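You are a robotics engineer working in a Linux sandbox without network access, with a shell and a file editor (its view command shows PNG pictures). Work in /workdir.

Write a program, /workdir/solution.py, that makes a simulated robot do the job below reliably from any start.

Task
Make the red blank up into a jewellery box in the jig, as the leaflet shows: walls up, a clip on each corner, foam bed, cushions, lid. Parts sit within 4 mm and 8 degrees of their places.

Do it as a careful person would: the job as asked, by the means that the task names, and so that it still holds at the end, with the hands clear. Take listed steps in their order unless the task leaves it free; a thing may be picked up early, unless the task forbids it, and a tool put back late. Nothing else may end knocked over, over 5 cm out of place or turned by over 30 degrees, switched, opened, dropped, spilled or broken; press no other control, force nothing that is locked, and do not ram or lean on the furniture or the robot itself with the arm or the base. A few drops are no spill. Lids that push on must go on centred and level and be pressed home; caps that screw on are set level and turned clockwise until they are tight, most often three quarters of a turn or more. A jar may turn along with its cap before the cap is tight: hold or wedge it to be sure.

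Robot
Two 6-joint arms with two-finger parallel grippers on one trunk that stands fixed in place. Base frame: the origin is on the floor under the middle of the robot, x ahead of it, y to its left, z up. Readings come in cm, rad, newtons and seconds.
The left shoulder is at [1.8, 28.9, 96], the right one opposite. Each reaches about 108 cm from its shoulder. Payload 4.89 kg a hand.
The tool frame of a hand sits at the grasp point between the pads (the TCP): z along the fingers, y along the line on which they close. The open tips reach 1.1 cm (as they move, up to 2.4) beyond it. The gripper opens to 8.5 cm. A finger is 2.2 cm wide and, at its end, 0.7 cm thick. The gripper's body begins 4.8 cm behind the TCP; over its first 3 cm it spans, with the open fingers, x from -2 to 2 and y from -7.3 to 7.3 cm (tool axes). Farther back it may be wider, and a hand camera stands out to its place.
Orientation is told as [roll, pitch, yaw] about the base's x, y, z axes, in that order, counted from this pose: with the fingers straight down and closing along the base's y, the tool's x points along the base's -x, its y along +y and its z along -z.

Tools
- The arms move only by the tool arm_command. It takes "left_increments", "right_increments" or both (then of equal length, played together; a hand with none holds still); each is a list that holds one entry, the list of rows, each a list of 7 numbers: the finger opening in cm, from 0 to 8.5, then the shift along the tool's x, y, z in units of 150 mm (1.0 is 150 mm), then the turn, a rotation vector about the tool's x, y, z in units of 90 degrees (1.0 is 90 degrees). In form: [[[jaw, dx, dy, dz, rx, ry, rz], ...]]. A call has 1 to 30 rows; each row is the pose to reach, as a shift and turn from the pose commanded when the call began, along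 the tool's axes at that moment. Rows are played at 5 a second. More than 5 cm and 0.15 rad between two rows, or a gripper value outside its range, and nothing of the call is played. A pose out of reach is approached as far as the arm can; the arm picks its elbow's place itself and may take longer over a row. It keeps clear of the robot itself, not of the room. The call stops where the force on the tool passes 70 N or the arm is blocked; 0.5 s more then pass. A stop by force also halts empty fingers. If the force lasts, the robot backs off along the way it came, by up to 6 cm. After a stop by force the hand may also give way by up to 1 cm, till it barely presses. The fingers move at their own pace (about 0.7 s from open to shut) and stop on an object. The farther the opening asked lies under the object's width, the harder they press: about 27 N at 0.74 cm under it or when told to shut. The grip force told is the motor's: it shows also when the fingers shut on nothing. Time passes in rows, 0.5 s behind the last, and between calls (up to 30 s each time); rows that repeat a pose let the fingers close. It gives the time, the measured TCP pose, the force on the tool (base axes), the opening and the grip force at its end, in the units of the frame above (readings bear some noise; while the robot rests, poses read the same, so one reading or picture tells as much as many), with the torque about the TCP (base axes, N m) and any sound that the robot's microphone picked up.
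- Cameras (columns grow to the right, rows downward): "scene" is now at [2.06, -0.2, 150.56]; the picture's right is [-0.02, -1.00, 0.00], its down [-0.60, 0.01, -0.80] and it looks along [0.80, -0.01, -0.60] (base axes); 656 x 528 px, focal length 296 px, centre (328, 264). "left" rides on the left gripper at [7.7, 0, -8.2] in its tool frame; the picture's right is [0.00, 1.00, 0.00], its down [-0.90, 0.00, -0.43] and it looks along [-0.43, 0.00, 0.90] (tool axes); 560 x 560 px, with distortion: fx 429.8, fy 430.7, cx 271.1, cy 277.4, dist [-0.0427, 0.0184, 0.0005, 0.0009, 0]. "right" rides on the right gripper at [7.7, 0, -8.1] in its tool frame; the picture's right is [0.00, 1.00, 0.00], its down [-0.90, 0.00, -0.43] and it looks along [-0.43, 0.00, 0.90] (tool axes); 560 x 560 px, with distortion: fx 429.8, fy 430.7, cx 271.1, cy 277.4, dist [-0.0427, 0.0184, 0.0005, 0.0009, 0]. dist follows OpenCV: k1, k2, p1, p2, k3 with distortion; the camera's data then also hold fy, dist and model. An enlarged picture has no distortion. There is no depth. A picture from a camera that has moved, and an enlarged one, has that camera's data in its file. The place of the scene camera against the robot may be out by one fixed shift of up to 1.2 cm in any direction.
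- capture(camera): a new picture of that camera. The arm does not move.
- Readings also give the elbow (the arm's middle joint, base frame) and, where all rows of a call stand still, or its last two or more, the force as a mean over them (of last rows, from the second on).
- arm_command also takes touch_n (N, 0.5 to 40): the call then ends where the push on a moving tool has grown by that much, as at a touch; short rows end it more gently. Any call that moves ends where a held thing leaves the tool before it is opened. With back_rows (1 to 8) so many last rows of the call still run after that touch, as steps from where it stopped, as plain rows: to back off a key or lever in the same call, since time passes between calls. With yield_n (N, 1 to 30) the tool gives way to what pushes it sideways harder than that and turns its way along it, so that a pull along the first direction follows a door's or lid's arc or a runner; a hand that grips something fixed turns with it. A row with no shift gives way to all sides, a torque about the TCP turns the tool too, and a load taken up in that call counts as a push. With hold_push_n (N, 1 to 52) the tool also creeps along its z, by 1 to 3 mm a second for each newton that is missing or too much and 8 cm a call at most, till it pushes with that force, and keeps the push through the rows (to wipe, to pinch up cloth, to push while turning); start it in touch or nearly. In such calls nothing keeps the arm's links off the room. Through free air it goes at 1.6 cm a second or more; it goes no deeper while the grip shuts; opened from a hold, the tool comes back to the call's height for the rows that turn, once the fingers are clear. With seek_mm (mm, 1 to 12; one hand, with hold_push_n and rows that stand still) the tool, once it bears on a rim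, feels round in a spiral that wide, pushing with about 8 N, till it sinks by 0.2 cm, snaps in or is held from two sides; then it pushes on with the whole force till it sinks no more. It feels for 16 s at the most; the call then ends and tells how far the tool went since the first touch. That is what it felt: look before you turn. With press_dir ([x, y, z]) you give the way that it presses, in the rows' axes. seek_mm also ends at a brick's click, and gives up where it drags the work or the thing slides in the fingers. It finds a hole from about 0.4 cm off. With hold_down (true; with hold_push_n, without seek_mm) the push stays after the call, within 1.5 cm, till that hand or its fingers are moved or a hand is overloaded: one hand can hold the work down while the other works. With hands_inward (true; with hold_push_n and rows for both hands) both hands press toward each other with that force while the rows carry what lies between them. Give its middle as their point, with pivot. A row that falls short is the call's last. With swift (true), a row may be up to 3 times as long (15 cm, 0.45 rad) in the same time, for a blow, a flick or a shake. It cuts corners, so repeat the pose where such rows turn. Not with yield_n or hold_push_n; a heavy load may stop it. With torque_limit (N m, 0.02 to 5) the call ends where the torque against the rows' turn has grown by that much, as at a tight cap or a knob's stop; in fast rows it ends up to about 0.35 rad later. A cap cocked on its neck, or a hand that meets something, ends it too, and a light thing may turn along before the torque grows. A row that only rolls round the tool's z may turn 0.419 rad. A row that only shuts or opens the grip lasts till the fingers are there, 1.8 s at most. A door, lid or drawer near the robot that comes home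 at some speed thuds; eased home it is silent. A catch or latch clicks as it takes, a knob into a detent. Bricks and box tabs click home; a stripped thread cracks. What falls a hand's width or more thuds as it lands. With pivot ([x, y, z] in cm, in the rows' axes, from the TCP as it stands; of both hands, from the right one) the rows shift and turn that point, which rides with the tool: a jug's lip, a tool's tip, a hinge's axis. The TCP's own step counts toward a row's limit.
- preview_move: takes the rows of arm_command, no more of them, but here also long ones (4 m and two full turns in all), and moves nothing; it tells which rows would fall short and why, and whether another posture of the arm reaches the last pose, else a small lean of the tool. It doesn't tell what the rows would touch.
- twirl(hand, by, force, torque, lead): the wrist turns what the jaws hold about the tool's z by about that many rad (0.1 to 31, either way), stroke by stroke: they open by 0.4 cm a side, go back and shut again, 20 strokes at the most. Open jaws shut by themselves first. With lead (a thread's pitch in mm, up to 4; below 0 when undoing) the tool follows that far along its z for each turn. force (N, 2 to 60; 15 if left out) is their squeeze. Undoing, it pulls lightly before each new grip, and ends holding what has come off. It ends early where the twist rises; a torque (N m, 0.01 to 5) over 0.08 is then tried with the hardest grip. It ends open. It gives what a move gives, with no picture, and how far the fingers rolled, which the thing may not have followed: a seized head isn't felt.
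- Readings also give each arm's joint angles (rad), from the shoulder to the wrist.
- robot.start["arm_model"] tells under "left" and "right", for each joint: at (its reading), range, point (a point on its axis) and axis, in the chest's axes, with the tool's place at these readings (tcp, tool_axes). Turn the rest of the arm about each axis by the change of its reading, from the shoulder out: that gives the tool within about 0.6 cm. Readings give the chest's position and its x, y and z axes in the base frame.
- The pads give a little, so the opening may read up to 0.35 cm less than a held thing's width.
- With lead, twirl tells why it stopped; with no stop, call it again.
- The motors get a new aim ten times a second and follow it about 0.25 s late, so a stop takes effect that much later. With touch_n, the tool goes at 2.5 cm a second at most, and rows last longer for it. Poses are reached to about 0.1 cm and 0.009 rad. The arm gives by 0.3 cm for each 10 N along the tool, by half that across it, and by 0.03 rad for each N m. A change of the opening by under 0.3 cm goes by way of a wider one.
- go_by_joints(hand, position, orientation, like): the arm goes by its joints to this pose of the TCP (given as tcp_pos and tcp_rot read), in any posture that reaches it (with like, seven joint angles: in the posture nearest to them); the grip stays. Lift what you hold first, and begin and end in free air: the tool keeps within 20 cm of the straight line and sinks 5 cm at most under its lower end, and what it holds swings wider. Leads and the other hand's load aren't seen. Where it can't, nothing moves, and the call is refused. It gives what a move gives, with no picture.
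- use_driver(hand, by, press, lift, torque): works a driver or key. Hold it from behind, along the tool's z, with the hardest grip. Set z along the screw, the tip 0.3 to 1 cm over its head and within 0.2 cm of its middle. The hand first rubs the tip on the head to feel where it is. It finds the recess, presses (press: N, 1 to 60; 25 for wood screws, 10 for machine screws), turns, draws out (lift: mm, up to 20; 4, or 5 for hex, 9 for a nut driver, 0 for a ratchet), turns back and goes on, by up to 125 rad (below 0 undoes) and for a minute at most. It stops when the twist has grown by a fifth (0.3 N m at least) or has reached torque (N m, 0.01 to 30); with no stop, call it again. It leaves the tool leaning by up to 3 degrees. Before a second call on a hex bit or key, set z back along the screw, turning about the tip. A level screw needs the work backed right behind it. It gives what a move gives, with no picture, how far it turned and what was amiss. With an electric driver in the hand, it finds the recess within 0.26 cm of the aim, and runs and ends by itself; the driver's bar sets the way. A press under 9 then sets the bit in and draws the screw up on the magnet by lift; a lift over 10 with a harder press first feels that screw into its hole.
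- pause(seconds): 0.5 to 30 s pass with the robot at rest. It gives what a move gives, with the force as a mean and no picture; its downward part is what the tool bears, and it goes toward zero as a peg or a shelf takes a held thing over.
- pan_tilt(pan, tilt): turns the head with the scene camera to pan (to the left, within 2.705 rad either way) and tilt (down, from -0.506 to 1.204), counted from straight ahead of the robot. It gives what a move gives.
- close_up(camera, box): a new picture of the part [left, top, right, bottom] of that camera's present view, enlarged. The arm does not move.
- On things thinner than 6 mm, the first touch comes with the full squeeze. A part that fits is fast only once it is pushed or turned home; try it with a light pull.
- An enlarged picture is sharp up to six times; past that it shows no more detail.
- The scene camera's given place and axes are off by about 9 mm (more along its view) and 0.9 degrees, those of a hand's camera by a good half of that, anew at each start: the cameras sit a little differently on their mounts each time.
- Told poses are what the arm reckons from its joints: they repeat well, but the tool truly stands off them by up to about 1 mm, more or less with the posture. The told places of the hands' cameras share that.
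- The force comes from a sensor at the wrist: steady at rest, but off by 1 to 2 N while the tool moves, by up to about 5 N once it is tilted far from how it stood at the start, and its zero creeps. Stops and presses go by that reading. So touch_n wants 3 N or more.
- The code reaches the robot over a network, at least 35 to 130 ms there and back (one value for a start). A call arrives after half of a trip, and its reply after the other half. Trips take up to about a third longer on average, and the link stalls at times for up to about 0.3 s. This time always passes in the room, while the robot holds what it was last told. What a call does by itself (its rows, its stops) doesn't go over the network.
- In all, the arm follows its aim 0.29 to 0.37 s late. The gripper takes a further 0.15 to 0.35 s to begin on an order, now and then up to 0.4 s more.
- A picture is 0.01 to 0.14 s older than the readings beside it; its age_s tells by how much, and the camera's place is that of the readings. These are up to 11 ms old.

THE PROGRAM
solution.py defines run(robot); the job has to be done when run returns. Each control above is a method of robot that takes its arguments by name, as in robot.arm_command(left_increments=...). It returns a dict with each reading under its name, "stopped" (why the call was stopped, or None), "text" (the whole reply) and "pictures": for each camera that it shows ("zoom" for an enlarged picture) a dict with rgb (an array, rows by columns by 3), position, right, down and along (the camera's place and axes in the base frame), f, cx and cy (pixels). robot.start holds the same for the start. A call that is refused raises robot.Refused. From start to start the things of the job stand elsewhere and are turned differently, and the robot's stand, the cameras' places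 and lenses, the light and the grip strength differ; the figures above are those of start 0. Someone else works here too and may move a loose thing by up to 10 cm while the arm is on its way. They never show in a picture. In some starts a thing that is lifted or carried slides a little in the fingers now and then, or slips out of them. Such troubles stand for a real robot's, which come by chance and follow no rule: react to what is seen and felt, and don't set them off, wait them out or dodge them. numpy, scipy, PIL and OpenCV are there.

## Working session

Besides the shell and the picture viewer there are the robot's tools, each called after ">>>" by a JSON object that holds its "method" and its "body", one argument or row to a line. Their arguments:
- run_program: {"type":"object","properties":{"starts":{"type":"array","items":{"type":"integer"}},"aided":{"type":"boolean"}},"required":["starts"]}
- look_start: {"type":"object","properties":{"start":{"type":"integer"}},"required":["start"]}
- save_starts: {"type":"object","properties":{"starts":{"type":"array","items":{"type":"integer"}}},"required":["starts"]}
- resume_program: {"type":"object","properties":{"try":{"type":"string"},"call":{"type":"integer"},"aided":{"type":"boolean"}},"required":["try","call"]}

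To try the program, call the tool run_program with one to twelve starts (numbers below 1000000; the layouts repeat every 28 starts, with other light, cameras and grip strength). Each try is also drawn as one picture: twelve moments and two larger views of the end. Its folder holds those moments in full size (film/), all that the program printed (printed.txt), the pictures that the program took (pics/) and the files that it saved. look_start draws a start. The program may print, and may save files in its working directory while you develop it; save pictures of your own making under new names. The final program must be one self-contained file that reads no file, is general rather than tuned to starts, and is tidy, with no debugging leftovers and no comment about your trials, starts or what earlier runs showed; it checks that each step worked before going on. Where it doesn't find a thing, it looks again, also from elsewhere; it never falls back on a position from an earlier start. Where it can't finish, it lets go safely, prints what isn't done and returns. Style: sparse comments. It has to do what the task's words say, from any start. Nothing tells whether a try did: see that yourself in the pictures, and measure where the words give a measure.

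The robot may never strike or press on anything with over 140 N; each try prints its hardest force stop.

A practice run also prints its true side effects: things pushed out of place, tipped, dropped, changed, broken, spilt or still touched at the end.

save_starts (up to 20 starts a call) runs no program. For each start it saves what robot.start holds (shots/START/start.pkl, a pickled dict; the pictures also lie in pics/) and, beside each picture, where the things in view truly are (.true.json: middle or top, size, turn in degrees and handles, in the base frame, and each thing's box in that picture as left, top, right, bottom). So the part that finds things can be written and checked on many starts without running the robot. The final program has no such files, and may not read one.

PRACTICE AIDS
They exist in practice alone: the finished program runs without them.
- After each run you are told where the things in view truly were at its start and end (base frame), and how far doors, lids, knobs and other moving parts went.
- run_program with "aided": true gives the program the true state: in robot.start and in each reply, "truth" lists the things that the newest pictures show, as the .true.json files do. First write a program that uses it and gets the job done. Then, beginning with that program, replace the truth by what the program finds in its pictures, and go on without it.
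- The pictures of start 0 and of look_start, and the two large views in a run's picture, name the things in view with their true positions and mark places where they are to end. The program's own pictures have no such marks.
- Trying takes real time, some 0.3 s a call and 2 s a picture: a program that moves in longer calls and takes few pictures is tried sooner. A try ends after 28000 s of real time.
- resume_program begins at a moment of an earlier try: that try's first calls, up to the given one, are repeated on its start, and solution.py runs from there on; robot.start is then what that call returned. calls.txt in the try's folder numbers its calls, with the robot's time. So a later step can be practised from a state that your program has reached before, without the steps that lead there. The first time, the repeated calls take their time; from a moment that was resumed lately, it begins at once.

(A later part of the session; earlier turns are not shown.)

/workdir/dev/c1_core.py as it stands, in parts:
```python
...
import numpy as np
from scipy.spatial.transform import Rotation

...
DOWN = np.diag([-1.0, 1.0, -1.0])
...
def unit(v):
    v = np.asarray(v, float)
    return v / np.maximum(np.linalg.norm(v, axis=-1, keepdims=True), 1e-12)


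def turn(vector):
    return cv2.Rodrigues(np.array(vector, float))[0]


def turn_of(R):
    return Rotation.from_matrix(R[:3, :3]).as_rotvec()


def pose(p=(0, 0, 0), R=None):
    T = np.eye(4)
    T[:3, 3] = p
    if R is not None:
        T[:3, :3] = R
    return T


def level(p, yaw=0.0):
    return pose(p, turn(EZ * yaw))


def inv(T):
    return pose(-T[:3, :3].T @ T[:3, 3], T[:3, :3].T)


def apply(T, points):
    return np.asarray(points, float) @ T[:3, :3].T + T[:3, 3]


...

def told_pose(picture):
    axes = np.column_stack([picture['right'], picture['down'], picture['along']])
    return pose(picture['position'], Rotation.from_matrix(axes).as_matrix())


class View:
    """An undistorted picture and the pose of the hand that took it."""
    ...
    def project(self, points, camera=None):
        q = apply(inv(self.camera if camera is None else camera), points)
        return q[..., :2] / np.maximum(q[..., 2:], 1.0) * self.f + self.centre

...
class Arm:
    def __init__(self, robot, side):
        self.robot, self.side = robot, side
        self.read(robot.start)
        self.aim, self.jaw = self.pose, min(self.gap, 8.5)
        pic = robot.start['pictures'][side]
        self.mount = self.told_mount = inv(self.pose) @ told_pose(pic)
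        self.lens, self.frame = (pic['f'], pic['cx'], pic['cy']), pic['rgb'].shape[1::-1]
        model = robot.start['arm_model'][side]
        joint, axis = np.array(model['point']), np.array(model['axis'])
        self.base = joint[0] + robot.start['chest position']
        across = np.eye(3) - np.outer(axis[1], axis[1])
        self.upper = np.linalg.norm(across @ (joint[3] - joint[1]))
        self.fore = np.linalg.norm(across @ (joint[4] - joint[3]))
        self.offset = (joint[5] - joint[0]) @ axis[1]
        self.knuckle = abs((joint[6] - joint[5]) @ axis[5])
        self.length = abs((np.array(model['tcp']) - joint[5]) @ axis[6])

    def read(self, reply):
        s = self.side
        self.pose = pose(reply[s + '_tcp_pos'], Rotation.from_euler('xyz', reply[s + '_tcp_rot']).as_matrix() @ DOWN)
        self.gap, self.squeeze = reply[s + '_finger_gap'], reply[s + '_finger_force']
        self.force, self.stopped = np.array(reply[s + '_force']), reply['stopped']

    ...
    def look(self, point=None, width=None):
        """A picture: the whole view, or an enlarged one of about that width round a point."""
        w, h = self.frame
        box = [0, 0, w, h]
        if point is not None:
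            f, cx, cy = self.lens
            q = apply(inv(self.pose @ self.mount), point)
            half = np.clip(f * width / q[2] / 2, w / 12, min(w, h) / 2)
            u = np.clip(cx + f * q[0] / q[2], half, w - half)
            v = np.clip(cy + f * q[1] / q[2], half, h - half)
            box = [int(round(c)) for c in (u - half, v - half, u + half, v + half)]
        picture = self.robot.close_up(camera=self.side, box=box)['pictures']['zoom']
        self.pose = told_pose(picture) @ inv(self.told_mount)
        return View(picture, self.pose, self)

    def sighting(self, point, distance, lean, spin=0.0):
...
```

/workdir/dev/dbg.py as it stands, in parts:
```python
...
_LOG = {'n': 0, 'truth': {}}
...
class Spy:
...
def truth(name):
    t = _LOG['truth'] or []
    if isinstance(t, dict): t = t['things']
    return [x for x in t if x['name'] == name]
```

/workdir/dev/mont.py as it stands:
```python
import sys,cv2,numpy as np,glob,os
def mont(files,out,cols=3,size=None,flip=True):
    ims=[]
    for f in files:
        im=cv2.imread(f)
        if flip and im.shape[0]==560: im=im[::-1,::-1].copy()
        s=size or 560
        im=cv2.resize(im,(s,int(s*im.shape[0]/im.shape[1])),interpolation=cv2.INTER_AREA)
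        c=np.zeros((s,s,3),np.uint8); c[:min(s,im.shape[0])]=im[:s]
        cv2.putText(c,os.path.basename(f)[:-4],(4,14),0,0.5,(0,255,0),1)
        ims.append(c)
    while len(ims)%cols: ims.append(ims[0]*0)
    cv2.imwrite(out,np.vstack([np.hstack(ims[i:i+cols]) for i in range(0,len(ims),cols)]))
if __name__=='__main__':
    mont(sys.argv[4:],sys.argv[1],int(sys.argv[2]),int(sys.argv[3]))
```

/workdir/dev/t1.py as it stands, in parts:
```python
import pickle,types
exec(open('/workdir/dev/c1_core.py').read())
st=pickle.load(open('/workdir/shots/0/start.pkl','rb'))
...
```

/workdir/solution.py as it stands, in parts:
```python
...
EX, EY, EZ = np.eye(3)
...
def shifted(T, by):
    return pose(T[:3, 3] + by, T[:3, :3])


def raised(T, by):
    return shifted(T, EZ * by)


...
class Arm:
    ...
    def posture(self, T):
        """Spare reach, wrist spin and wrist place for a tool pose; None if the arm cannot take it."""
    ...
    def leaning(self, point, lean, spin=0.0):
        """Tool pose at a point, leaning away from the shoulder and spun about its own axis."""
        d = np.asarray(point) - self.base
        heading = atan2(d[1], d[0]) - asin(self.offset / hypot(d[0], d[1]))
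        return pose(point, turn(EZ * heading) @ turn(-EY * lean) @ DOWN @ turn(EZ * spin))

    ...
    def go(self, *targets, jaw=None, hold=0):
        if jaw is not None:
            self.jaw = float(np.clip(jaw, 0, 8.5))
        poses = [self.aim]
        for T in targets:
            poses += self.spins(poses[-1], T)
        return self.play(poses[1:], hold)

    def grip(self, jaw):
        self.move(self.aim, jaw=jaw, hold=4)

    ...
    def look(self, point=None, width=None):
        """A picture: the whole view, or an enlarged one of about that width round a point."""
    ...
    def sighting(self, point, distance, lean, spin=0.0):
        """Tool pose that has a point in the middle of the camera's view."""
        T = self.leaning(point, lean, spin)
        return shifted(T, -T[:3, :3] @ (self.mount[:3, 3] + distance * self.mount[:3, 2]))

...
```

View /workdir/v/a.png

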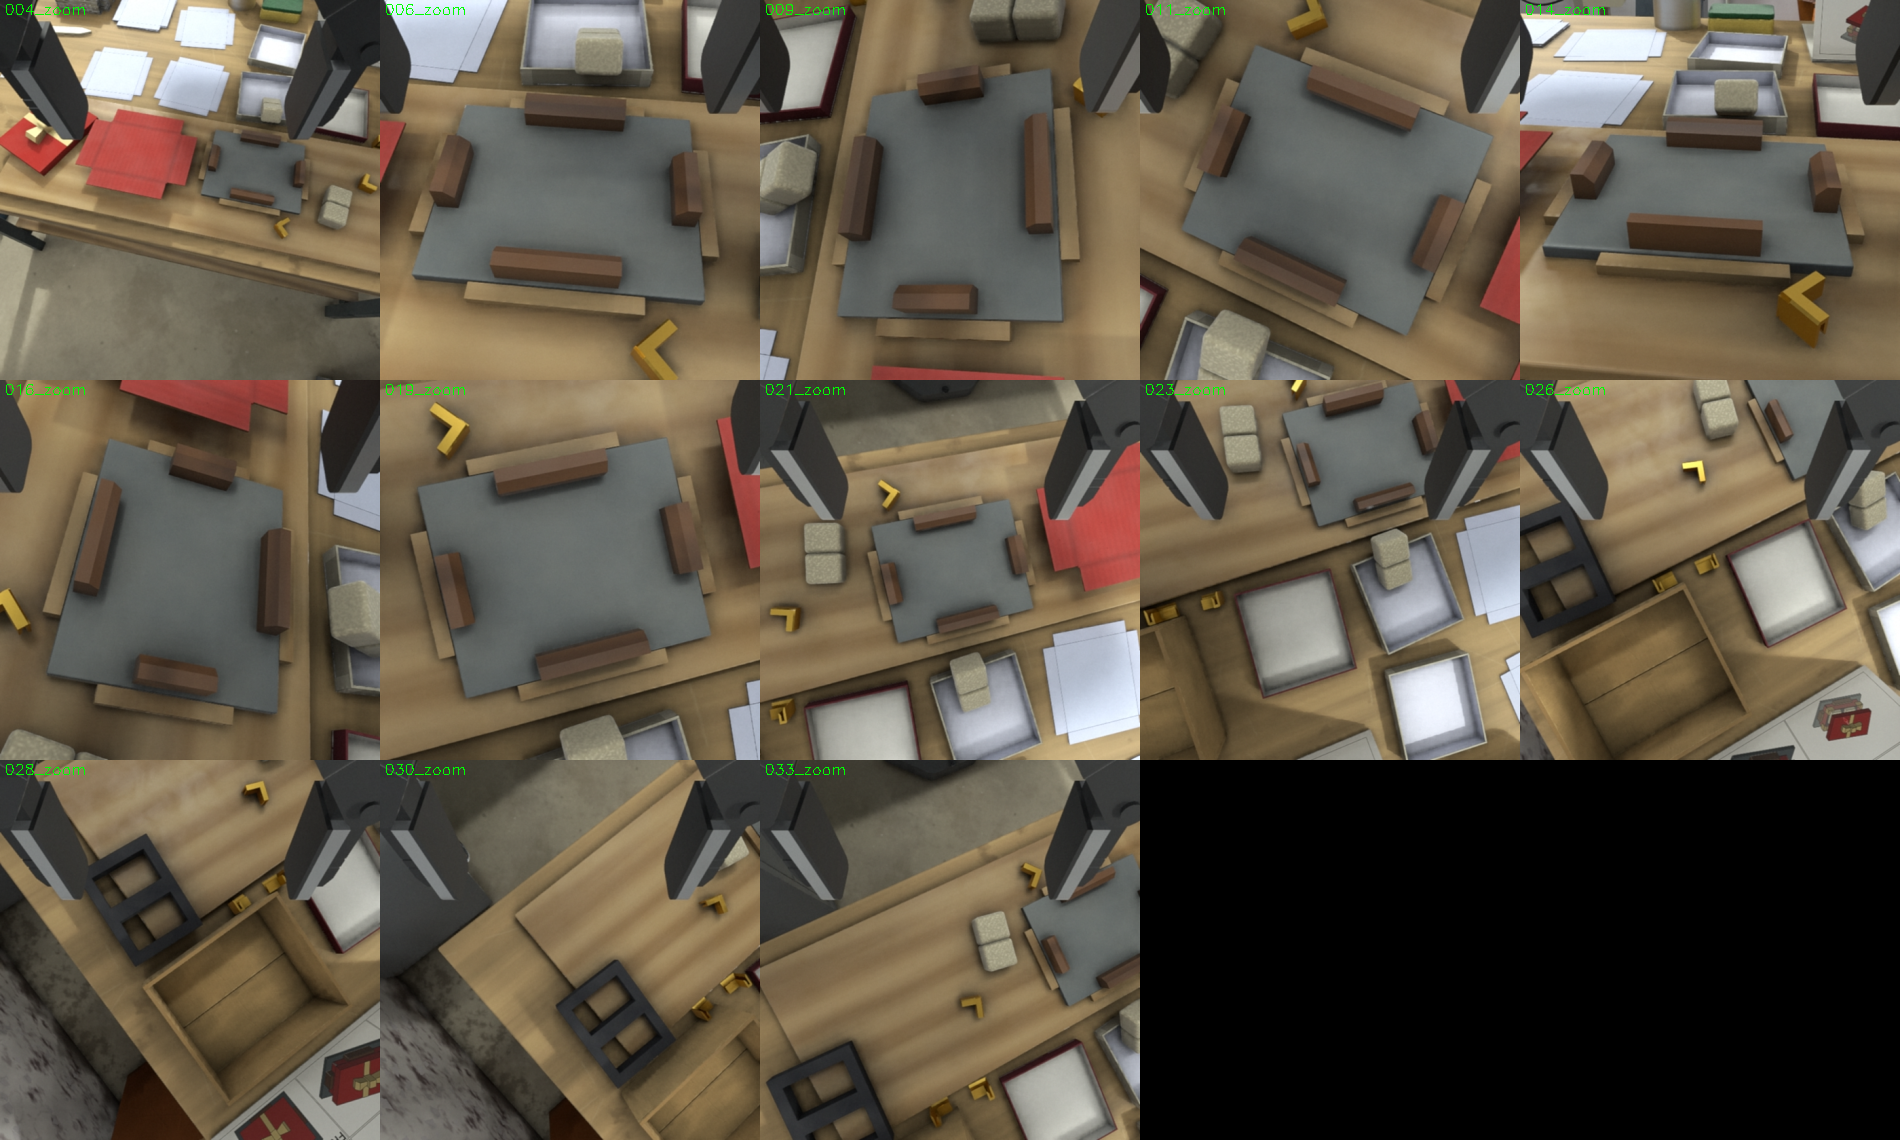

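```bash
cd /workdir; python3 - <<'E'
s=open('dev/c1_core.py').read()
s=s.replace("""        picture = self.robot.close_up(camera=self.side, box=box)['pictures']['zoom']
        self.pose = told_pose(picture) @ inv(self.told_mount)
        return View(picture, self.pose, self)
""","""        return View(self.robot.close_up(camera=self.side, box=box)['pictures']['zoom'], self.pose, self)
""")
s=s.replace("""def told_pose(picture):
    axes = np.column_stack([picture['right'], picture['down'], picture['along']])
    return pose(picture['position'], Rotation.from_matrix(axes).as_matrix())


""","")
s=s.replace("""        self.mount = self.told_mount = inv(self.pose) @ told_pose(pic)
""","""        axes = Rotation.from_matrix(np.column_stack([pic['right'], pic['down'], pic['along']])).as_matrix()
        self.mount = self.told_mount = inv(self.pose) @ pose(pic['position'], axes)
""")
s=s.replace("from scipy.spatial.transform","from scipy.spatial import ConvexHull, cKDTree\nfrom scipy.spatial.transform")
open('dev/c1_core.py','w').write(s)
E
cat > dev/c2_shapes.py <<'E'


# ---------------------------------------------------------------- shapes

def block(xs, ys, zs):
    return np.array(list(itertools.product(xs, ys, zs)), float)


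def prism(profile, x0, x1):
    """A (y, z) profile drawn along x."""
    return np.array([(x, y, z) for x in (x0, x1) for y, z in profile], float)


def swapped(points):
    return points[:, [1, 0, 2]]


class Shape:
    """A union of convex pieces, each given by its corners."""

    def __init__(self, pieces, spacing=None, unseen=()):
        self.pieces = [np.asarray(p, float) for p in pieces]
        self.hulls = [ConvexHull(p) for p in self.pieces]
        self.planes = [np.unique(h.equations.round(5), axis=0) for h in self.hulls]
        if spacing:
            self.points, self.along = self.creases(spacing, unseen)

    def depth(self, points):
        """Negative inside; outside, a lower bound of the distance."""
        return np.min([(points @ e[:, :3].T + e[:, 3]).max(-1) for e in self.planes], axis=0)

    def creases(self, spacing, unseen):
        points, along = [], []
        for k, (corners, hull) in enumerate(zip(self.pieces, self.hulls)):
            for i, face in enumerate(hull.simplices if k not in unseen else []):
                for c, j in enumerate(hull.neighbors[i]):
                    if j > i and hull.equations[i, :3] @ hull.equations[j, :3] < 0.97:
                        a, b = corners[np.delete(face, c)]
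                        n = max(int(np.linalg.norm(b - a) / spacing), 1)
                        points += [a + (b - a) * (m + 0.5) / n for m in range(n)]
                        along += [unit(b - a)] * n
        points, along = np.array(points), np.array(along)
        u = unit(np.cross(along, [0.31, 0.57, 0.76]))
        angles = np.arange(32)[:, None, None] * pi / 16
        ring = points + 0.01 * (np.cos(angles) * u + np.sin(angles) * np.cross(along, u))
        inside = (self.depth(ring) < 0).sum(0)
        keep = (abs(inside - 16) > 1) & (inside < 31)
        for i, j in cKDTree(points).query_pairs(spacing / 3):
            keep[j] &= not (keep[i] and abs(along[i] @ along[j]) > 0.99 and
                            np.linalg.norm(np.cross(points[j] - points[i], along[i])) < 0.01)
        return points[keep], along[keep]

    def hides(self, eye, points, grow=-0.004):
        """Which points lie behind the shape as seen from the eye."""
        hidden, d = np.zeros(len(points), bool), points - eye
        for e in self.planes:
            start, rate = e[:, :3] @ eye + e[:, 3] - grow, d @ e[:, :3].T
            t = -start / np.where(abs(rate) < 1e-9, 1e-9, rate)
            enter, leave = np.where(rate < -1e-9, t, 0).max(1), np.where(rate < -1e-9, 1, t).min(1)
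            hidden |= np.maximum(enter, 0) < np.minimum(leave, 1)
        return hidden

    def outline(self, eye):
        seen = ~self.hides(eye, self.points)
        return self.points[seen], self.along[seen]

    def skin(self, spacing):
        """Points all over the surface."""
        points = []
        for corners, hull in zip(self.pieces, self.hulls):
            for a, b, c in corners[hull.simplices]:
                n = int(max(np.linalg.norm([a - b, b - c, c - a], axis=1)) / spacing) + 1
                i, j = np.triu_indices(n + 1)
                points.append(a + np.outer(i / n, b - a) + np.outer((n - j) / n, c - a))
        points = np.vstack(points)
        return points[np.unique((points / spacing * 1.5).round(), axis=0, return_index=True)[1]]


def tip_reach(gap):
    """How far the finger tips stand beyond the TCP."""
    return sqrt(5.75 ** 2 - (gap / 2 - 0.57) ** 2) - 3.3


def finger_pieces(gap):
    y, z = gap / 2, tip_reach(gap)
    pad = block((-1.1, 1.1), (y, y + 0.7), (z - 3.8, z))
    back = np.vstack([block((-1.1, 1.1), (y + 0.3, y + 0.9), (z - 1.2,)),
                      block((-1.35, 1.35), (y + 0.1, y + 1.7), (z - 3.8,)),
                      block((-1.35, 1.35), (y + 0.1, y + 3.1), (z - 4.7, z - 5.7))])
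    links = np.vstack([block((-1.95, 1.95), (y + 0.2, y + 1.4), (z - 4.0,)),
                       block((-1.95, 1.95), (y + 3.1,), (z - 4.8,)),
                       block((-1.95, 1.95), (0.7, 6.3 + gap / 14), (-6.2 - gap / 5, -9.5))])
    return [p * (1, side, 1) for p in (pad, back, links) for side in (1, -1)]


def fingers(gap, known={}):
    gap = round(max(gap, 0.0), 1)
    if gap not in known:
        known[gap] = Shape(finger_pieces(gap))
    return known[gap]


def jig_shape(inner=(5.15, 6.65), width=1.2, lengths=(3.5, 2.25), high=2.0, slope=(0.6, 0.6), plate=(6.8, 8.3)):
    pieces = [block((-plate[0], plate[0]), (-plate[1], plate[1]), (-0.6, 0))]
    for k in (0, 1):
        a = inner[k]
        rail = prism([(a, 0), (a + width, 0), (a + width, high), (a + slope[0], high), (a, high - slope[1])],
                     -lengths[k], lengths[k])
        pieces += [(rail if k else swapped(rail)) * (s, s, 1) for s in (1, -1)]
    pieces += [block((-7.8, 7.8), (-4.9, 4.9), (-0.6, -0.05)), block((-4.0, 4.0), (-9.3, 9.3), (-0.6, -0.05)),
               block((-12, 12), (-12, 12), (-2, -0.6))]
    return Shape(pieces, 0.35, unseen=(5, 6, 7))
E
cat > dev/c3_fit.py <<'E'


# ---------------------------------------------------------------- fitting shapes to pictures

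def tones(view, blur):
    """The picture smoothed, on a scale where contrast does not depend on the light."""
    if blur not in view.cache:
        view.cache[blur] = np.log(cv2.GaussianBlur(view.rgb.astype(np.float32), (0, 0), blur) + 14)
    return view.cache[blur]


def sample(image, pixels):
    pixels = np.asarray(pixels, np.float32)
    flat = pixels.reshape(-1, pixels.shape[-2], 2)
    out = cv2.remap(image, flat, None, cv2.INTER_LINEAR, borderMode=cv2.BORDER_REPLICATE)
    return out.reshape(pixels.shape[:-1] + image.shape[2:])


def seen_edges(view, shape, T, screens=()):
    """Edge points of a posed shape that the view shows: shape's frame, pixels, and pixel normals."""
    eye = view.camera[:3, 3]
    points, along = shape.outline(apply(inv(T), eye))
    world = apply(T, points)
    uv = view.project(world)
    keep = np.all((uv > 3) & (uv < view.size - 4), axis=1)
    for screen, S, grow in [(fingers(view.gap), view.hand, 0.08), *screens]:
        keep &= ~screen.hides(apply(inv(S), eye), apply(inv(S), world), grow)
    t = view.project(world + 0.05 * along @ T[:3, :3].T) - uv
    keep &= np.linalg.norm(t, axis=1) > 0.012 * view.f / np.linalg.norm(T[:3, 3] - eye)
    t = unit(t[keep])
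    return points[keep], uv[keep], np.column_stack([-t[:, 1], t[:, 0]])


def contrast(view, uv, normals, reach, blur):
    """Strength of the picture's edges along each normal, from -reach to reach pixels."""
    steps = np.arange(-reach - 1, reach + 2)[None, :, None]
    line, side = uv[:, None] + steps * normals[:, None], normals[:, None, ::-1] * (1, -1) * 1.5 * blur
    profile = sum(sample(tones(view, blur), line + k * side) for k in (-1, 0, 1)) / 3
    return np.linalg.norm(profile[:, 2:] - profile[:, :-2], axis=2) * max(blur, 1)


def nearest_edges(view, uv, normals, reach):
    blur = 1.0 if reach < 8 else 2.0
    g = contrast(view, uv, normals, reach + 1, blur)
    mid, steps = g[:, 1:-1], np.arange(-reach, reach + 1)
    peaks = (mid >= g[:, :-2]) & (mid > g[:, 2:])
    worth = peaks * np.minimum(mid, 0.25) * np.exp(-(steps / (0.8 * reach)) ** 2)
    i, k = np.arange(len(uv)), worth.argmax(1)
    a, b, c = g[i, k], g[i, k + 1], g[i, k + 2]
    offset = steps[k] + np.clip(0.5 * (a - c) / np.minimum(a - 2 * b + c, -1e-6), -0.5, 0.5)
    return offset, np.clip(b / 0.08 - 0.4, 0, 1) * peaks[i, k]


def best_shift(view, uv, normals, reach):
    """The shift in the picture that lays an outline best on the picture's edges."""
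    image = tones(view, 2.0)
    gx, gy = (cv2.Sobel(image, cv2.CV_32F, k, 1 - k) / 2 for k in (1, 0))
    products = np.dstack([(gx * gx).sum(2), 2 * (gx * gy).sum(2), (gy * gy).sum(2)])
    steps = np.arange(-reach, reach + 1, 2)
    shifts = np.array(list(itertools.product(steps, steps)))
    weights = np.column_stack([normals[:, 0] ** 2, normals.prod(1), normals[:, 1] ** 2])
    strength = np.sqrt(np.maximum((sample(products, shifts[:, None] + uv) * weights).sum(2), 0))
    return shifts[np.minimum(strength, 0.35).mean(1).argmax()]


def fit(views, shape, T, reaches, slack=(1, 1, 1, 0.3, 0.3, 0.3), axes=np.eye(3), screens=(), hunt=0.0, mount=False):
    """Refines a pose on the edges in the views; gives it with the share of edges that agree.

    reaches: search distances in cm, round by round. slack: how far the pose may be out along and about axes.
    hunt: the first round looks that far for the outline as a whole. mount: also corrects the camera's mount.
    """
    first, arm = T, views[0].arm
    stiffness = 1 / np.array([*slack, *([0.8] * 3 + [0.02] * 3 if mount else [])]) ** 2
    frame = np.kron(np.eye(2), axes)
    agree = 0.0
    for round_, reach in enumerate(reaches):
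        matches = []
        for view in views:
            points, uv, normals = seen_edges(view, shape, T, screens)
            if len(points) < 8:
                continue
            scale = view.f / np.linalg.norm(T[:3, 3] - view.camera[:3, 3])
            if hunt and not round_:
                uv = uv + best_shift(view, uv, normals, int(hunt * scale))
            pixels = max(int(reach * scale), 3)
            offset, weight = nearest_edges(view, uv, normals, pixels)
            matches.append((view, points, normals, (uv * normals).sum(1) + offset, weight, scale, pixels))
        if not matches:
            return first, 0.0
        for attempt in range(4):
            drift = list(frame.T @ np.r_[T[:3, 3] - first[:3, 3], turn_of(T[:3, :3] @ first[:3, :3].T)])
            if mount:
                change = inv(arm.told_mount) @ arm.mount
                drift += [*change[:3, 3], *turn_of(change)]
            H, g, good = np.diag(stiffness), -stiffness * drift, []
            for view, points, normals, found, weight, scale, pixels in matches:
                camera, world = view.camera, apply(T, points)
                q = apply(inv(camera), world)
                miss = found - (view.project(world) * normals).sum(1)
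                slope = np.column_stack([normals, -(normals * q[:, :2]).sum(1) / q[:, 2]]) * view.f / q[:, 2:]
                push = slope @ camera[:3, :3].T
                J = np.hstack([push, np.cross(world - T[:3, 3], push)]) @ frame
                if mount:
                    J = np.hstack([J, -slope, -np.cross(q, slope)])
                width = 1e3 if hunt and not round_ and not attempt else pixels / 3
                w = weight / (1 + (miss / width) ** 2) ** 2 * 30 / len(points) / (0.03 * scale) ** 2
                H, g = H + J.T @ (J * w[:, None]), g + J.T @ (w * miss)
                good.append(weight * (abs(miss) < max(1.5, shape.play * scale)))
            step = np.linalg.solve(H, g)
            move = frame @ step[:6]
            T = pose(T[:3, 3] + move[:3], turn(move[3:]) @ T[:3, :3])
            if mount:
                arm.mount = arm.mount @ pose(step[6:9], turn(step[9:]))
            agree = np.concatenate(good).mean()
    return T, agree
E
sed -i 's/def __init__(self, pieces, spacing=None, unseen=()):/def __init__(self, pieces, spacing=None, unseen=(), play=0.04):\n        self.play = play/' dev/c2_shapes.py
cat > dev/off.py <<'E'
import pickle,types,glob,sys,os,time,json
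for _f in sorted(glob.glob('/workdir/dev/c[0-9]_*.py')): exec(compile(open(_f).read(),_f,'exec'))
np.set_printoptions(precision=3,suppress=True,linewidth=160)
def log(*a): print(*a)
def save(*a,**k): pass
_st=pickle.load(open('/workdir/shots/0/start.pkl','rb'))
def mkarm(side='right'): return Arm(types.SimpleNamespace(start=_st),side)
def load(path,arm=None):
    d=pickle.load(open(path,'rb')); vs=[]
    for v in d['views']:
        if arm is None or arm.side!=v['side']:
            arm=mkarm(v['side']); arm.mount=v['mount']; arm.told_mount=v['told']
        arm.gap=v['gap']
        vs.append(View(dict(rgb=cv2.imdecode(v['png'],1),f=v['f'],cx=v['centre'][0],cy=v['centre'][1]),v['hand'],arm))
    d['views']=vs
    return d
def draw(view,items,screens=(),im=None,r=1):
    im=view.rgb[...,::-1].copy() if im is None else im
    for k,(shape,T) in enumerate(items):
        _,uv,_=seen_edges(view,shape,T,screens)
        for p in uv: cv2.circle(im,tuple((p*16).round().astype(int)),int(r*16),[(0,255,0),(255,0,255),(255,255,0),(0,0,255)][k%4],-1,cv2.LINE_AA,4)
    return im
def sheet(ims,out='/workdir/v/a.png',cols=3,size=500):
    ims=[cv2.resize(i,(size,size),interpolation=cv2.INTER_AREA) for i in ims]
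    while len(ims)%cols: ims.append(ims[0]*0)
    cv2.imwrite(out,np.vstack([np.hstack(ims[i:i+cols]) for i in range(0,len(ims),cols)]))
def things(d,name):
    t=d['truth'] or []
    if isinstance(t,dict): t=t['things']
    return [x for x in t if x['name']==name]
E
cat > dev/t2.py <<'E'
exec(open('/workdir/dev/off.py').read())
import re
d=load(glob.glob('/workdir/runs/008_start1/*cal.pkl')[0]); vs=d['views']
rd=[eval('['+re.search(r'right (\[.*?\]) (\[.*?\])',l).expand(r'\1,\2')+']') for l in open('/workdir/runs/008_start1/log.txt') if ' right [' in l][1:7]
for v,(p,r) in zip(vs,rd): v.hand=pose(p,Rotation.from_euler('xyz',r).as_matrix()@DOWN)
J=jig_shape(); print(len(J.points))
t=time.time()
T,a=fit(vs,J,level([86.2,-21.5,75]),[0.3,0.3,0.2,0.15,0.1,0.1],slack=(2,2,2,0.01,0.01,0.1),hunt=1.5,mount=True)
print(time.time()-t,T,a); print(vs[0].arm.mount, inv(vs[0].arm.told_mount)@vs[0].arm.mount)
sheet([draw(v,[(J,T)]) for v in vs],size=560)
E
python3 dev/t2.py
```

```text
686
0.7028937339782715 [[  1.     -0.001  -0.008  86.132]
 [  0.001   1.     -0.003 -21.449]
 [  0.008   0.003   1.     75.003]
 [  0.      0.      0.      1.   ]] 0.6382526
[[ 0.005 -0.906 -0.424  7.793]
 [ 1.     0.002  0.008 -0.526]
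 [-0.007 -0.424  0.905 -8.645]
 [ 0.     0.     0.     1.   ]] [[ 1.     0.004  0.009 -0.367]
 [-0.004  1.    -0.008  0.004]
 [-0.009  0.008  1.    -0.523]
 [ 0.     0.     0.     1.   ]]
```

View /workdir/v/a.png

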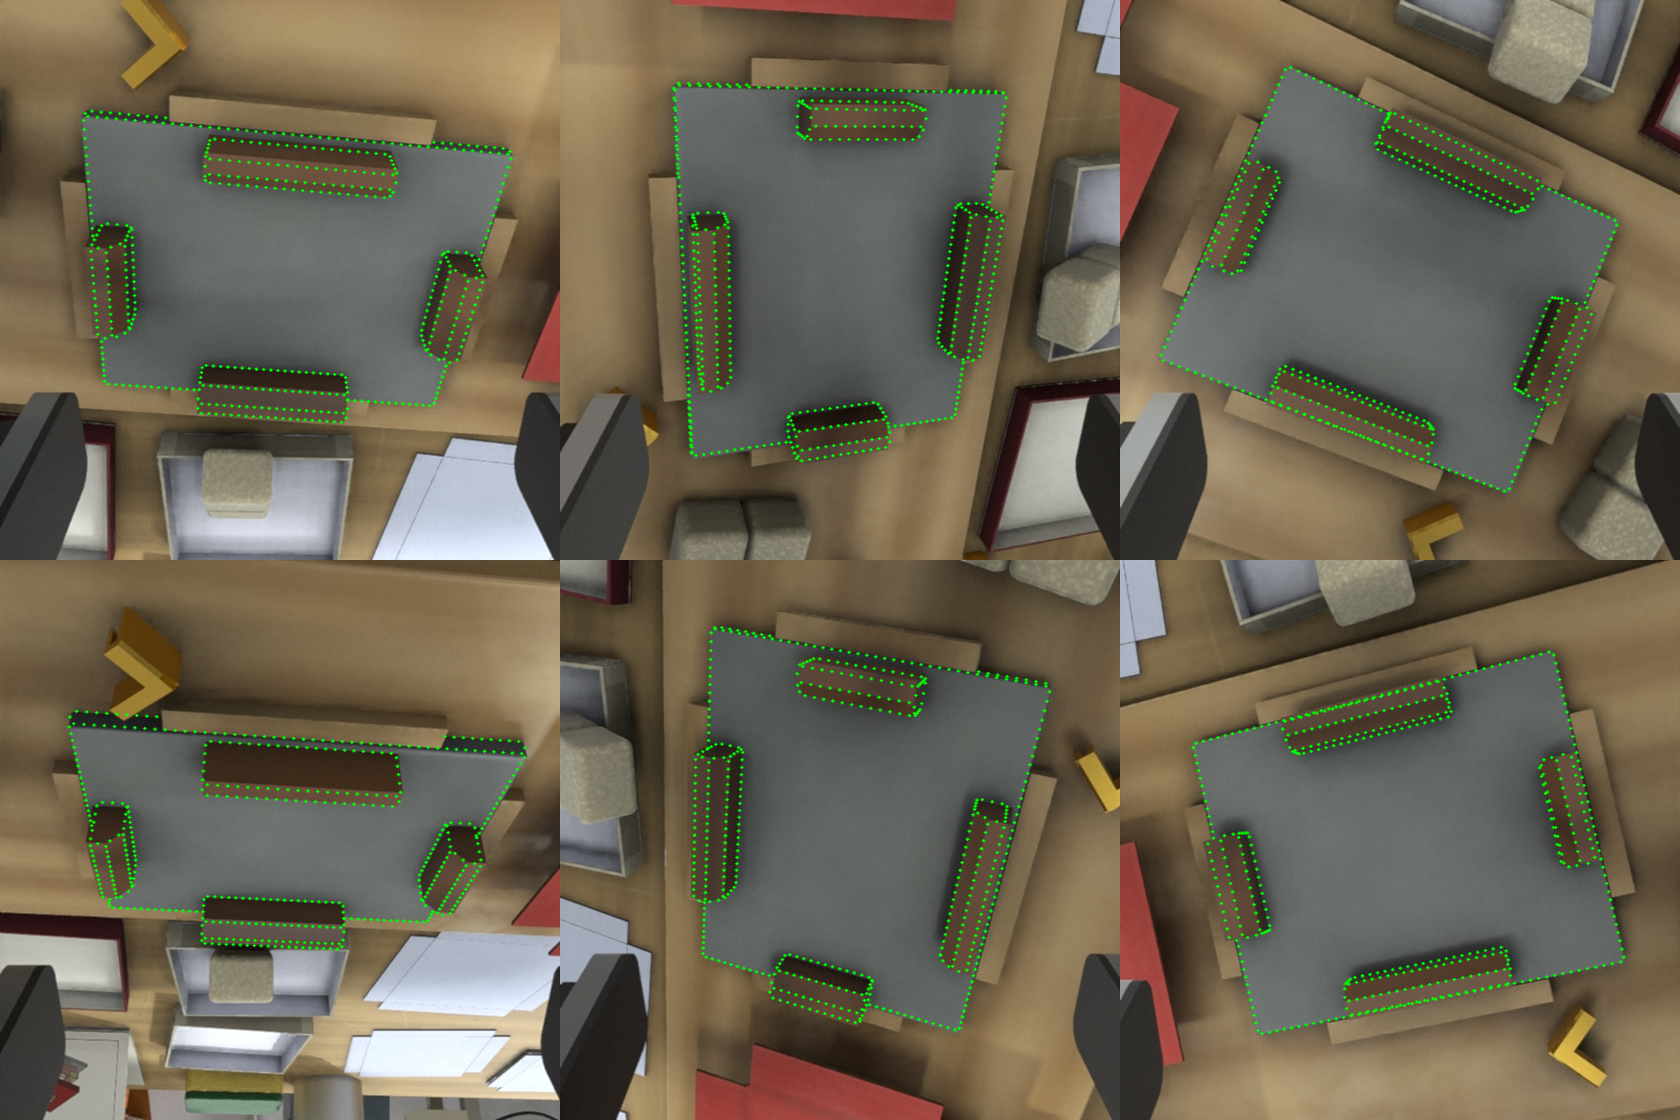

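```bash
cd /workdir; cat >> dev/off.py <<'E'
def sharp(views,shape,Ts,screens=(),blur=1.0):
    s=[]
    for v,T in zip(views,Ts):
        _,uv,n=seen_edges(v,shape,T,screens)
        g=contrast(v,uv,n,0,blur)[:,0]; s.append(np.sqrt(g))
    return np.concatenate(s).mean()
def tune(views,make,p,Ts,steps=(0.08,0.04,0.02,0.01),reach=(0.08,0.05),slack=(1,1,1,.3,.3,.3),blur=1.0):
    p=dict(p)
    for st in steps:
        sh=make(**p); Ts=[fit([v],sh,T,reach,slack)[0] for v,T in zip(views,Ts)]
        best=sharp(views,sh,Ts,blur=blur)
        for k in p:
            for sg in (1,-1):
                while True:
                    q=dict(p); q[k]=round(p[k]+sg*st,3)
                    try: s=sharp(views,make(**q),Ts,blur=blur)
                    except Exception: break
                    if s>best: best,p=s,q
                    else: break
        print(st,best,p)
    return p,Ts
E
cat >> dev/t2.py <<'E'
mk=lambda a,b,w,l0,l1,h,s0,s1:jig_shape((a,b),w,(l0,l1),h,(s0,s1))
p,Ts=tune(vs,mk,dict(a=5.15,b=6.65,w=1.2,l0=3.5,l1=2.25,h=2,s0=.6,s1=.6),[T]*6)
J=mk(**p)
T,a=fit(vs,J,T,[0.15,0.1,0.1,0.1],slack=(2,2,2,0.1,0.1,0.1),mount=True);print(T,a,inv(vs[0].arm.told_mount)@vs[0].arm.mount)
for v in vs:
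    U,a=fit([v],J,T,[0.1,0.1,0.07]); print(U[:3,3]-T[:3,3],turn_of(U@inv(T)),a)
E
python3 dev/t2.py | tail -22
```

```text
 [-0.007 -0.424  0.905 -8.645]
 [ 0.     0.     0.     1.   ]] [[ 1.     0.004  0.009 -0.367]
 [-0.004  1.    -0.008  0.004]
 [-0.009  0.008  1.    -0.523]
 [ 0.     0.     0.     1.   ]]
0.08 0.47552934 {'a': 5.15, 'b': 6.65, 'w': 1.44, 'l0': 3.5, 'l1': 2.17, 'h': 1.92, 's0': 0.6, 's1': 0.68}
0.04 0.49807194 {'a': 5.15, 'b': 6.65, 'w': 1.4, 'l0': 3.5, 'l1': 2.21, 'h': 1.92, 's0': 0.6, 's1': 0.68}
0.02 0.5006104 {'a': 5.15, 'b': 6.65, 'w': 1.4, 'l0': 3.5, 'l1': 2.21, 'h': 1.92, 's0': 0.58, 's1': 0.68}
0.01 0.50216925 {'a': 5.16, 'b': 6.65, 'w': 1.4, 'l0': 3.49, 'l1': 2.2, 'h': 1.91, 's0': 0.58, 's1': 0.69}
[[  1.     -0.002  -0.002  86.094]
 [  0.002   1.     -0.004 -21.455]
 [  0.002   0.004   1.     75.154]
 [  0.      0.      0.      1.   ]] 0.871453 [[ 1.     0.005  0.01  -0.385]
 [-0.005  1.    -0.008  0.046]
 [-0.01   0.008  1.    -0.61 ]
 [ 0.     0.     0.     1.   ]]
[-0.027 -0.029  0.048] [0.001 0.004 0.001] 0.92921454
[ 0.001 -0.049 -0.036] [-0.008  0.001 -0.   ] 0.88464427
[ 0.011 -0.003  0.016] [-0.009  0.001  0.   ] 0.91054076
[-0.006  0.022 -0.025] [-0.001  0.007  0.002] 0.8198452
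[-0.002  0.027 -0.018] [0.006 0.001 0.001] 0.87894326
[-0.001  0.008 -0.001] [ 0.004 -0.002 -0.   ] 0.9401144
```

```bash
cd /workdir; sed -i 's/def jig_shape(.*/def jig_shape(inner=(5.15, 6.65), width=1.4, lengths=(3.5, 2.2), high=1.92, slope=(0.58, 0.68), plate=(6.8, 8.3)):/' dev/c2_shapes.py
cat > dev/e_blank.py <<'E'
def walls():
    return [(t['name'][15:], t['now']) for t in _LOG['truth'] if 'red tray blank ' in t['name']], truth('red tray blank')
def run(robot):
    robot = Spy(robot); robot.verbose = True
    L, R = Arm(robot, 'left'), Arm(robot, 'right')
    b = np.array(truth('red tray blank')[0]['centre']); J = b + [2, -20.5, -2]
    L.go(L.leaning([55, 42, 105], 0.2))
    vs = []
    for lean, spin, d in [(0.15, 0, 27), (0.3, 1.6, 27), (0.45, 2.8, 27), (0.55, 0, 30), (0.3, -1.6, 27)]:
        R.go(R.sighting(J, d, lean, spin), hold=2); vs.append(R.look(J, 24))
    JS = jig_shape()
    T, a = fit(vs, JS, level(J), [0.3,0.3,0.2,0.15,0.1,0.1], slack=(2,2,2,0.005,0.005,0.1), hunt=1.5, mount=True)
    log(T, a, inv(R.told_mount) @ R.mount); save('cal', vs, jig=T)
    t = radians(25)
    def pinch(c, dy):
        z = np.array([cos(t), 0, -sin(t)]); y = np.array([sin(t), 0, cos(t)])
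        return pose(c + [-5, dy, 0] - z * 3.03, np.column_stack([np.cross(y, z), y, z]))
    G = pinch(b, -5.1); log(R.posture(G))
    pre = shifted(G, -EX * 4)
    R.go(raised(pre, 12), jaw=3.2); R.move(pre); R.move(G, step=1, hold=2, touch_n=6)
    def shot(p):
        sc = robot.start['pictures']['scene']; q = p - sc['position']
        u = sc['cx'] + sc['f'] * (q @ sc['right']) / (q @ sc['along']); v = sc['cy'] + sc['f'] * (q @ sc['down']) / (q @ sc['along'])
        robot.close_up(camera='scene', box=[int(u - 55), int(v - 44), int(u + 55), int(v + 44)]); log(walls())
    L.go(L.sighting(b + [0, -5, 2], 40, 0.5, -1.4), hold=1)
    L.look(b, 30); log(walls())
    R.grip(0); L.look(b, 30); log(walls())
    R.move(raised(G, 2), step=1); L.look(b, 30); log(walls())
    R.move(raised(G, 7), step=1); L.look(b, 30); log(walls())
    P = pinch(J + [0, 0, 2.02], -5.1)
    R.move(raised(P, 7), step=2); L.look(J, 30); log(walls())
    R.move(raised(P, 2), step=1); L.look(J, 30); log(walls())
    R.move(P, step=0.5, hold=2); L.look(J, 30); log(walls())
    R.grip(3.0); L.look(J, 30); log(walls())
    R.move(shifted(P, -EX * 3.5), step=1); R.move(shifted(P, [-3.5, 0, 12]))
    L.go(L.leaning([55, 42, 105], 0.2))
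    R.go(R.sighting(J + [0, 0, 2], 30, 0.15, 0), hold=2); v = R.look(J + [0, 0, 2], 24); log(walls()); save('blank', [v], jig=T)
    H = pose(J + [0, 0, 5.5], DOWN); log(R.posture(H))
    R.go(raised(H, 4), H, jaw=6.0)
    z0 = 77.2 + tip_reach(6.0)
    for k in range(8):
        R.move(pose([*J[:2], z0 - 0.3 * k], DOWN), step=0.5, hold=3)
    R.move(raised(H, 6))
    vs = []
    for lean, spin, d in [(0.15, 0, 25), (0.3, 1.6, 25), (0.45, 2.8, 25), (0.55, 0, 28), (0.3, -1.6, 25)]:
        R.go(R.sighting(J + [0,0,2], d, lean, spin), hold=2, jaw=8.5); vs.append(R.look(J + [0,0,2], 20))
    log(walls()); save('box', vs, jig=T)
E
cat dev/c[0-9]_*.py dev/dbg.py dev/e_blank.py > solution.py
```

```text
(no output)
```

>>> {"method": "run_program", "body": {
  "starts": [1],
  "aided": true
}}

```text
start 1: the program ran to its end; ended at 100 s after 55 calls; force stops 0; side effects: none; picture: runs/009_start1/film.png
truly, at the start (base frame, cm): red tray blank middle [84.2, -1.0, 77.1], turned -90.0 degrees; corner clip middle [97.0, -49.4, 74.2], turned -90.0 degrees; corner clip middle [76.4, -27.5, 75.2], turned 43.0 degrees; corner clip middle [97.3, -44.1, 74.2], turned -111.0 degrees; corner clip middle [87.3, -40.7, 75.2], turned 73.0 degrees; foam bed middle [90.2, -59.4, 75.2], turned 177.0 degrees; ring cushion middle [81.5, -35.0, 75.7], turned -101.0 degrees; ring cushion middle [99.3, -22.8, 75.8], turned -87.0 degrees; ribboned lid middle [85.9, 17.1, 76.1], turned -22.0 degrees; red tray blank near wall middle [77.7, -1.0, 77.1], turned to -0.0 degrees (shut 90.0, open 0.0); red tray blank left wall middle [84.2, 7.0, 77.1], turned to -0.0 degrees (shut 90.0, open 0.0); red tray blank right wall middle [84.2, -9.0, 77.1], turned to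 -0.0 degrees (shut 90.0, open 0.0)
truly, at the end (base frame, cm): red tray blank middle [86.6, -21.5, 76.9], turned -90.0 degrees; corner clip middle [72.7, -27.5, 74.3], turned 41.0 degrees; foam bed middle [90.2, -59.4, 75.2], turned 177.0 degrees; ring cushion middle [81.5, -35.0, 75.7], turned -101.0 degrees; ring cushion middle [99.3, -22.8, 75.8], turned -87.0 degrees; ribboned lid middle [85.9, 17.1, 76.1], turned -22.0 degrees; red tray blank near wall middle [80.2, -21.5, 77.2], turned to 20.9 degrees (shut 90.0, open 0.0); red tray blank right wall middle [86.6, -29.4, 77.5], turned to 22.1 degrees (shut 90.0, open 0.0); forming jig middle [86.2, -21.5, 75.7], turned -90.0 degrees; red tray blank far wall middle [93.1, -21.5, 77.2], turned to 1.3 degrees (shut 90.0, open 0.0); red tray blank left wall middle [86.6, -13.6, 77.5], turned to 22.6 degrees (shut 90.0, open 0.0); plywood board middle [84.2, -19.0, 75.0], turned -90.0 degrees; taped tray middle [104.0, -21.5, 73.9], turned -86.0 degrees; maroon box lid middle [104.0, -36.0, 73.8], turned -93.0 degrees; front right blank near short wall middle [98.5, -5.6, 73.1], turned to 0.0 degrees (shut 0.0, open 90.0); front right blank right long wall middle [104.6, -12.0, 73.1], turned to 0.0 degrees (shut 0.0, open 90.0)
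truly, parts that move: red tray blank near wall turns from 90 (shut) to 0 (open) degrees: -0 at the start, -0 to 44 on the way, 20.9 at the end; red tray blank left wall turns from 90 (shut) to 0 (open) degrees: -0 at the start, -0 to 46 on the way, 22.6 at the end; red tray blank right wall turns from 90 (shut) to 0 (open) degrees: -0 at the start, -0 to 45.9 on the way, 22.1 at the end; red tray blank far wall turns from 90 (shut) to 0 (open) degrees: -0 at the start, -0 to 9.3 on the way, 1.3 at the end; front right blank near short wall turns from 0 (shut) to 90 (open) degrees: 0 at the start, 0 to 0 on the way, 0 at the end; front right blank right long wall turns from 0 (shut) to 90 (open) degrees: 0 at the start, 0 to 0 on the way, 0 at the end
```

```bash
cd /workdir; cut -c1-330 runs/009_start1/log.txt | tail -n +6; f=(runs/009_start1/pics/*zoom.png); python3 dev/mont.py v/a.png 5 380 ${f[@]:5}
```

```text
[10 15s]    right [81.76, -25.97, 90.56] [-0.3, 0.009, 1.688] F [0.1, 1.5, -0.2] gap 8.51 0.0 None []
[11 16s] [[1.0, 0.001, -0.001, 86.1], [-0.001, 1.0, -0.004, -21.445], [0.001, 0.004, 1.0, 75.078], [0.0, 0.0, 0.0, 1.0]] 0.879 [[1.0, 0.002, 0.008, -0.331], [-0.002, 1.0, -0.01, 0.072], [-0.008, 0.01, 1.0, -0.527], [0.0, 0.0, 0.0, 1.0]]
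[11 16s] [24.981, 1.754, [50.366, -7.921, 79.698]]
[12 19s]    right [72.45, -6.08, 90.4] [1.136, 0.0, -1.569] F [4.1, 0.4, -1.0] gap 3.19 0.1 None []
[13 21s]    right [72.5, -6.06, 78.36] [1.136, -0.002, -1.569] F [3.7, 0.4, -0.4] gap 3.19 0.1 None []
[14 22s]    right [76.52, -6.1, 78.35] [1.136, -0.002, -1.569] F [4.0, 0.2, -0.7] gap 3.19 0.1 None []
[15 23s]    left [66.73, -8.88, 102.83] [-0.49, -0.086, 1.016] F [0.7, -0.3, -1.1] gap 8.51 0.1 None []
[16 25s] [[['near wall', -0.0], ['right wall', -0.0], ['far wall', -0.0], ['left wall', -0.0]], [{'name': 'red tray blank', 'centre': [84.2, -1.0, 77.1], 'size': [13.0, 10.0, 0.2], 'yaw': -90.0, 'tilt': 0, 'foot_top_z': [77.0, 77.2]}]]
[17 27s]    right [76.51, -6.07, 78.42] [1.14, -0.002, -1.569] F [5.1, 1.1, 0.8] gap 0.21 17.2 None []
[18 28s] [[['near wall', 24.0], ['right wall', -0.0], ['left wall', -0.0], ['far wall', -0.0]], [{'name': 'red tray blank', 'centre': [84.4, -0.9, 77.1], 'size': [13.0, 10.0, 0.2], 'yaw': -89.0, 'tilt': 0, 'foot_top_z': [77.0, 77.3]}]]
[19 29s]    right [76.49, -6.07, 80.4] [1.136, -0.002, -1.569] F [4.2, 0.6, -1.3] gap 0.21 16.4 None []
[20 30s] [[['near wall', 10.5], ['right wall', -0.0], ['left wall', -0.0], ['far wall', -0.0]], [{'name': 'red tray blank', 'centre': [84.2, -0.9, 77.9], 'size': [13.0, 10.0, 0.2], 'yaw': -89.0, 'tilt': 14, 'foot_top_z': [76.5, 79.2]}]]
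[21 32s]    right [76.46, -6.08, 85.36] [1.136, -0.002, -1.569] F [3.3, 1.3, -1.7] gap 0.21 16.9 None []
[22 34s] [[['near wall', 8.6], ['right wall', -0.0], ['left wall', -0.0], ['far wall', -0.0]], [{'name': 'red tray blank', 'centre': [84.2, -0.9, 82.6], 'size': [13.0, 10.0, 0.2], 'yaw': -89.0, 'tilt': 16, 'foot_top_z': [81.1, 84.1]}]]
[23 36s]    right [78.45, -26.58, 85.37] [1.136, -0.002, -1.569] F [4.2, 1.5, -0.7] gap 0.21 17.1 None []
[24 37s] [[['near wall', 8.6], ['right wall', -0.0], ['left wall', -0.0], ['far wall', -0.0]], [{'name': 'red tray blank', 'centre': [86.2, -21.4, 82.6], 'size': [13.0, 10.0, 0.2], 'yaw': -89.0, 'tilt': 16, 'foot_top_z': [81.1, 84.1]}]]
[25 39s]    right [78.46, -26.57, 80.36] [1.138, -0.002, -1.569] F [4.1, 0.7, 0.0] gap 0.21 16.0 None []
[26 41s] [[['near wall', 15.0], ['right wall', -0.0], ['left wall', -0.0], ['far wall', 0.0]], [{'name': 'red tray blank', 'centre': [86.3, -21.4, 78.2], 'size': [13.0, 10.0, 0.2], 'yaw': -89.0, 'tilt': 10, 'foot_top_z': [77.2, 79.1]}]]
[27 43s]    right [78.51, -26.56, 78.42] [1.142, -0.002, -1.569] F [4.7, 1.3, 1.1] gap 0.21 16.6 None []
[28 45s] [[['near wall', 24.1], ['right wall', 1.8], ['left wall', -0.0], ['far wall', 0.1]], [{'name': 'red tray blank', 'centre': [86.4, -21.4, 77.1], 'size': [13.0, 10.0, 0.2], 'yaw': -89.0, 'tilt': 0, 'foot_top_z': [76.9, 77.2]}]]
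[29 47s]    right [78.5, -26.58, 79.0] [1.124, -0.005, -1.569] F [4.4, 0.5, 13.5] gap 2.72 0.1 None []
[30 49s] [[['near wall', 8.7], ['right wall', 1.3], ['left wall', -0.0], ['far wall', 0.1]], [{'name': 'red tray blank', 'centre': [86.5, -21.4, 77.1], 'size': [13.0, 10.0, 0.2], 'yaw': -89.0, 'tilt': 0, 'foot_top_z': [77.0, 77.2]}]]
[31 50s]    right [74.89, -26.64, 77.94] [1.143, 0.007, -1.574] F [2.0, 0.0, 5.9] gap 2.89 0.0 None []
[32 52s]    right [74.82, -26.65, 89.75] [1.146, 0.009, -1.576] F [4.1, 1.0, -1.4] gap 3.0 0.1 None []
[33 53s]    left [54.94, 42.0, 105.03] [-0.002, -0.199, 0.279] F [0.9, -0.4, -0.5] gap 8.51 0.0 None []
[34 56s]    right [78.49, -21.93, 94.7] [-0.005, -0.148, 0.089] F [0.4, 0.8, -0.1] gap 3.0 0.1 None []
[35 57s] [[['near wall', 8.7], ['right wall', 1.3], ['left wall', -0.0], ['far wall', 0.1]], [{'name': 'red tray blank', 'centre': [86.5, -21.4, 77.1], 'size': [13.0, 10.0, 0.2], 'yaw': -89.0, 'tilt': 0, 'foot_top_z': [77.0, 77.2]}]]
[35 57s] [9.451, 0.088, [76.24, -22.375, 104.8]]
[36 58s]    right [86.17, -21.55, 80.57] [-0.002, 0.004, 0.004] F [-0.4, 0.3, 1.5] gap 6.0 0.1 None []
[37 60s]    right [86.19, -21.55, 79.14] [-0.002, 0.002, 0.004] F [-0.6, 1.0, 1.0] gap 6.0 0.0 None []
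[38 61s]    right [86.2, -21.52, 79.07] [0.002, 0.0, 0.003] F [-0.4, 0.6, 5.3] gap 6.04 0.6 None []
[39 62s]    right [86.24, -21.49, 78.98] [0.0, -0.005, 0.004] F [0.2, 0.7, 10.2] gap 6.12 2.3 None []
[40 65s]    right [86.26, -21.46, 78.93] [-0.002, -0.005, 0.004] F [-0.8, 0.5, 14.0] gap 6.19 3.9 None []
[41 67s]    right [86.3, -21.51, 78.7] [-0.002, -0.014, 0.003] F [-1.8, 2.3, 28.3] gap 6.55 10.7 None []
[42 68s]    right [86.3, -21.55, 78.25] [-0.002, -0.01, -0.002] F [-1.4, 1.5, 38.4] gap 6.92 18.7 None []
[43 71s]    right [86.32, -21.49, 77.18] [0.004, -0.002, -0.006] F [0.7, -1.9, 35.9] gap 8.8 13.5 None []
[44 72s]    right [86.3, -21.5, 77.16] [0.004, -0.005, -0.005] F [-0.8, -0.5, 39.6] gap 8.8 13.4 None []
[45 73s]    right [86.16, -21.56, 80.62] [0.002, 0.028, -0.004] F [1.0, 0.6, -1.7] gap 6.0 0.1 stopped in row 3 (right hand): the held thing left the tool; the commanded pose is now the measured one ['stopped in row 3 (right hand): the held thing left the tool; the commanded pose is now the measured one']
[46 74s]    right [81.1, -21.52, 90.65] [0.003, -0.15, 0.086] F [0.3, 1.5, 0.0] gap 8.47 0.1 None []
[48 77s]    right [82.04, -18.94, 90.74] [0.304, 0.013, -1.512] F [1.5, 1.6, 0.6] gap 8.47 0.0 None []
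[50 80s]    right [82.42, -21.1, 91.06] [0.164, 0.426, -2.677] F [1.8, 2.2, 0.5] gap 8.47 0.1 None []
[52 84s]    right [73.87, -22.2, 89.32] [0.002, -0.551, 0.091] F [1.9, 1.9, 0.5] gap 8.47 0.0 None []
[54 87s]    right [81.93, -24.63, 90.53] [-0.304, 0.009, 1.686] F [1.3, 0.9, 0.3] gap 8.47 0.1 None []
[55 88s] [[['near wall', 20.9], ['right wall', 22.1], ['far wall', 1.3], ['left wall', 22.6]], [{'name': 'red tray blank', 'centre': [86.6, -21.5, 76.9], 'size': [13.0, 10.0, 0.2], 'yaw': -90.0, 'tilt': 2, 'foot_top_z': [76.6, 77.2]}]]
```

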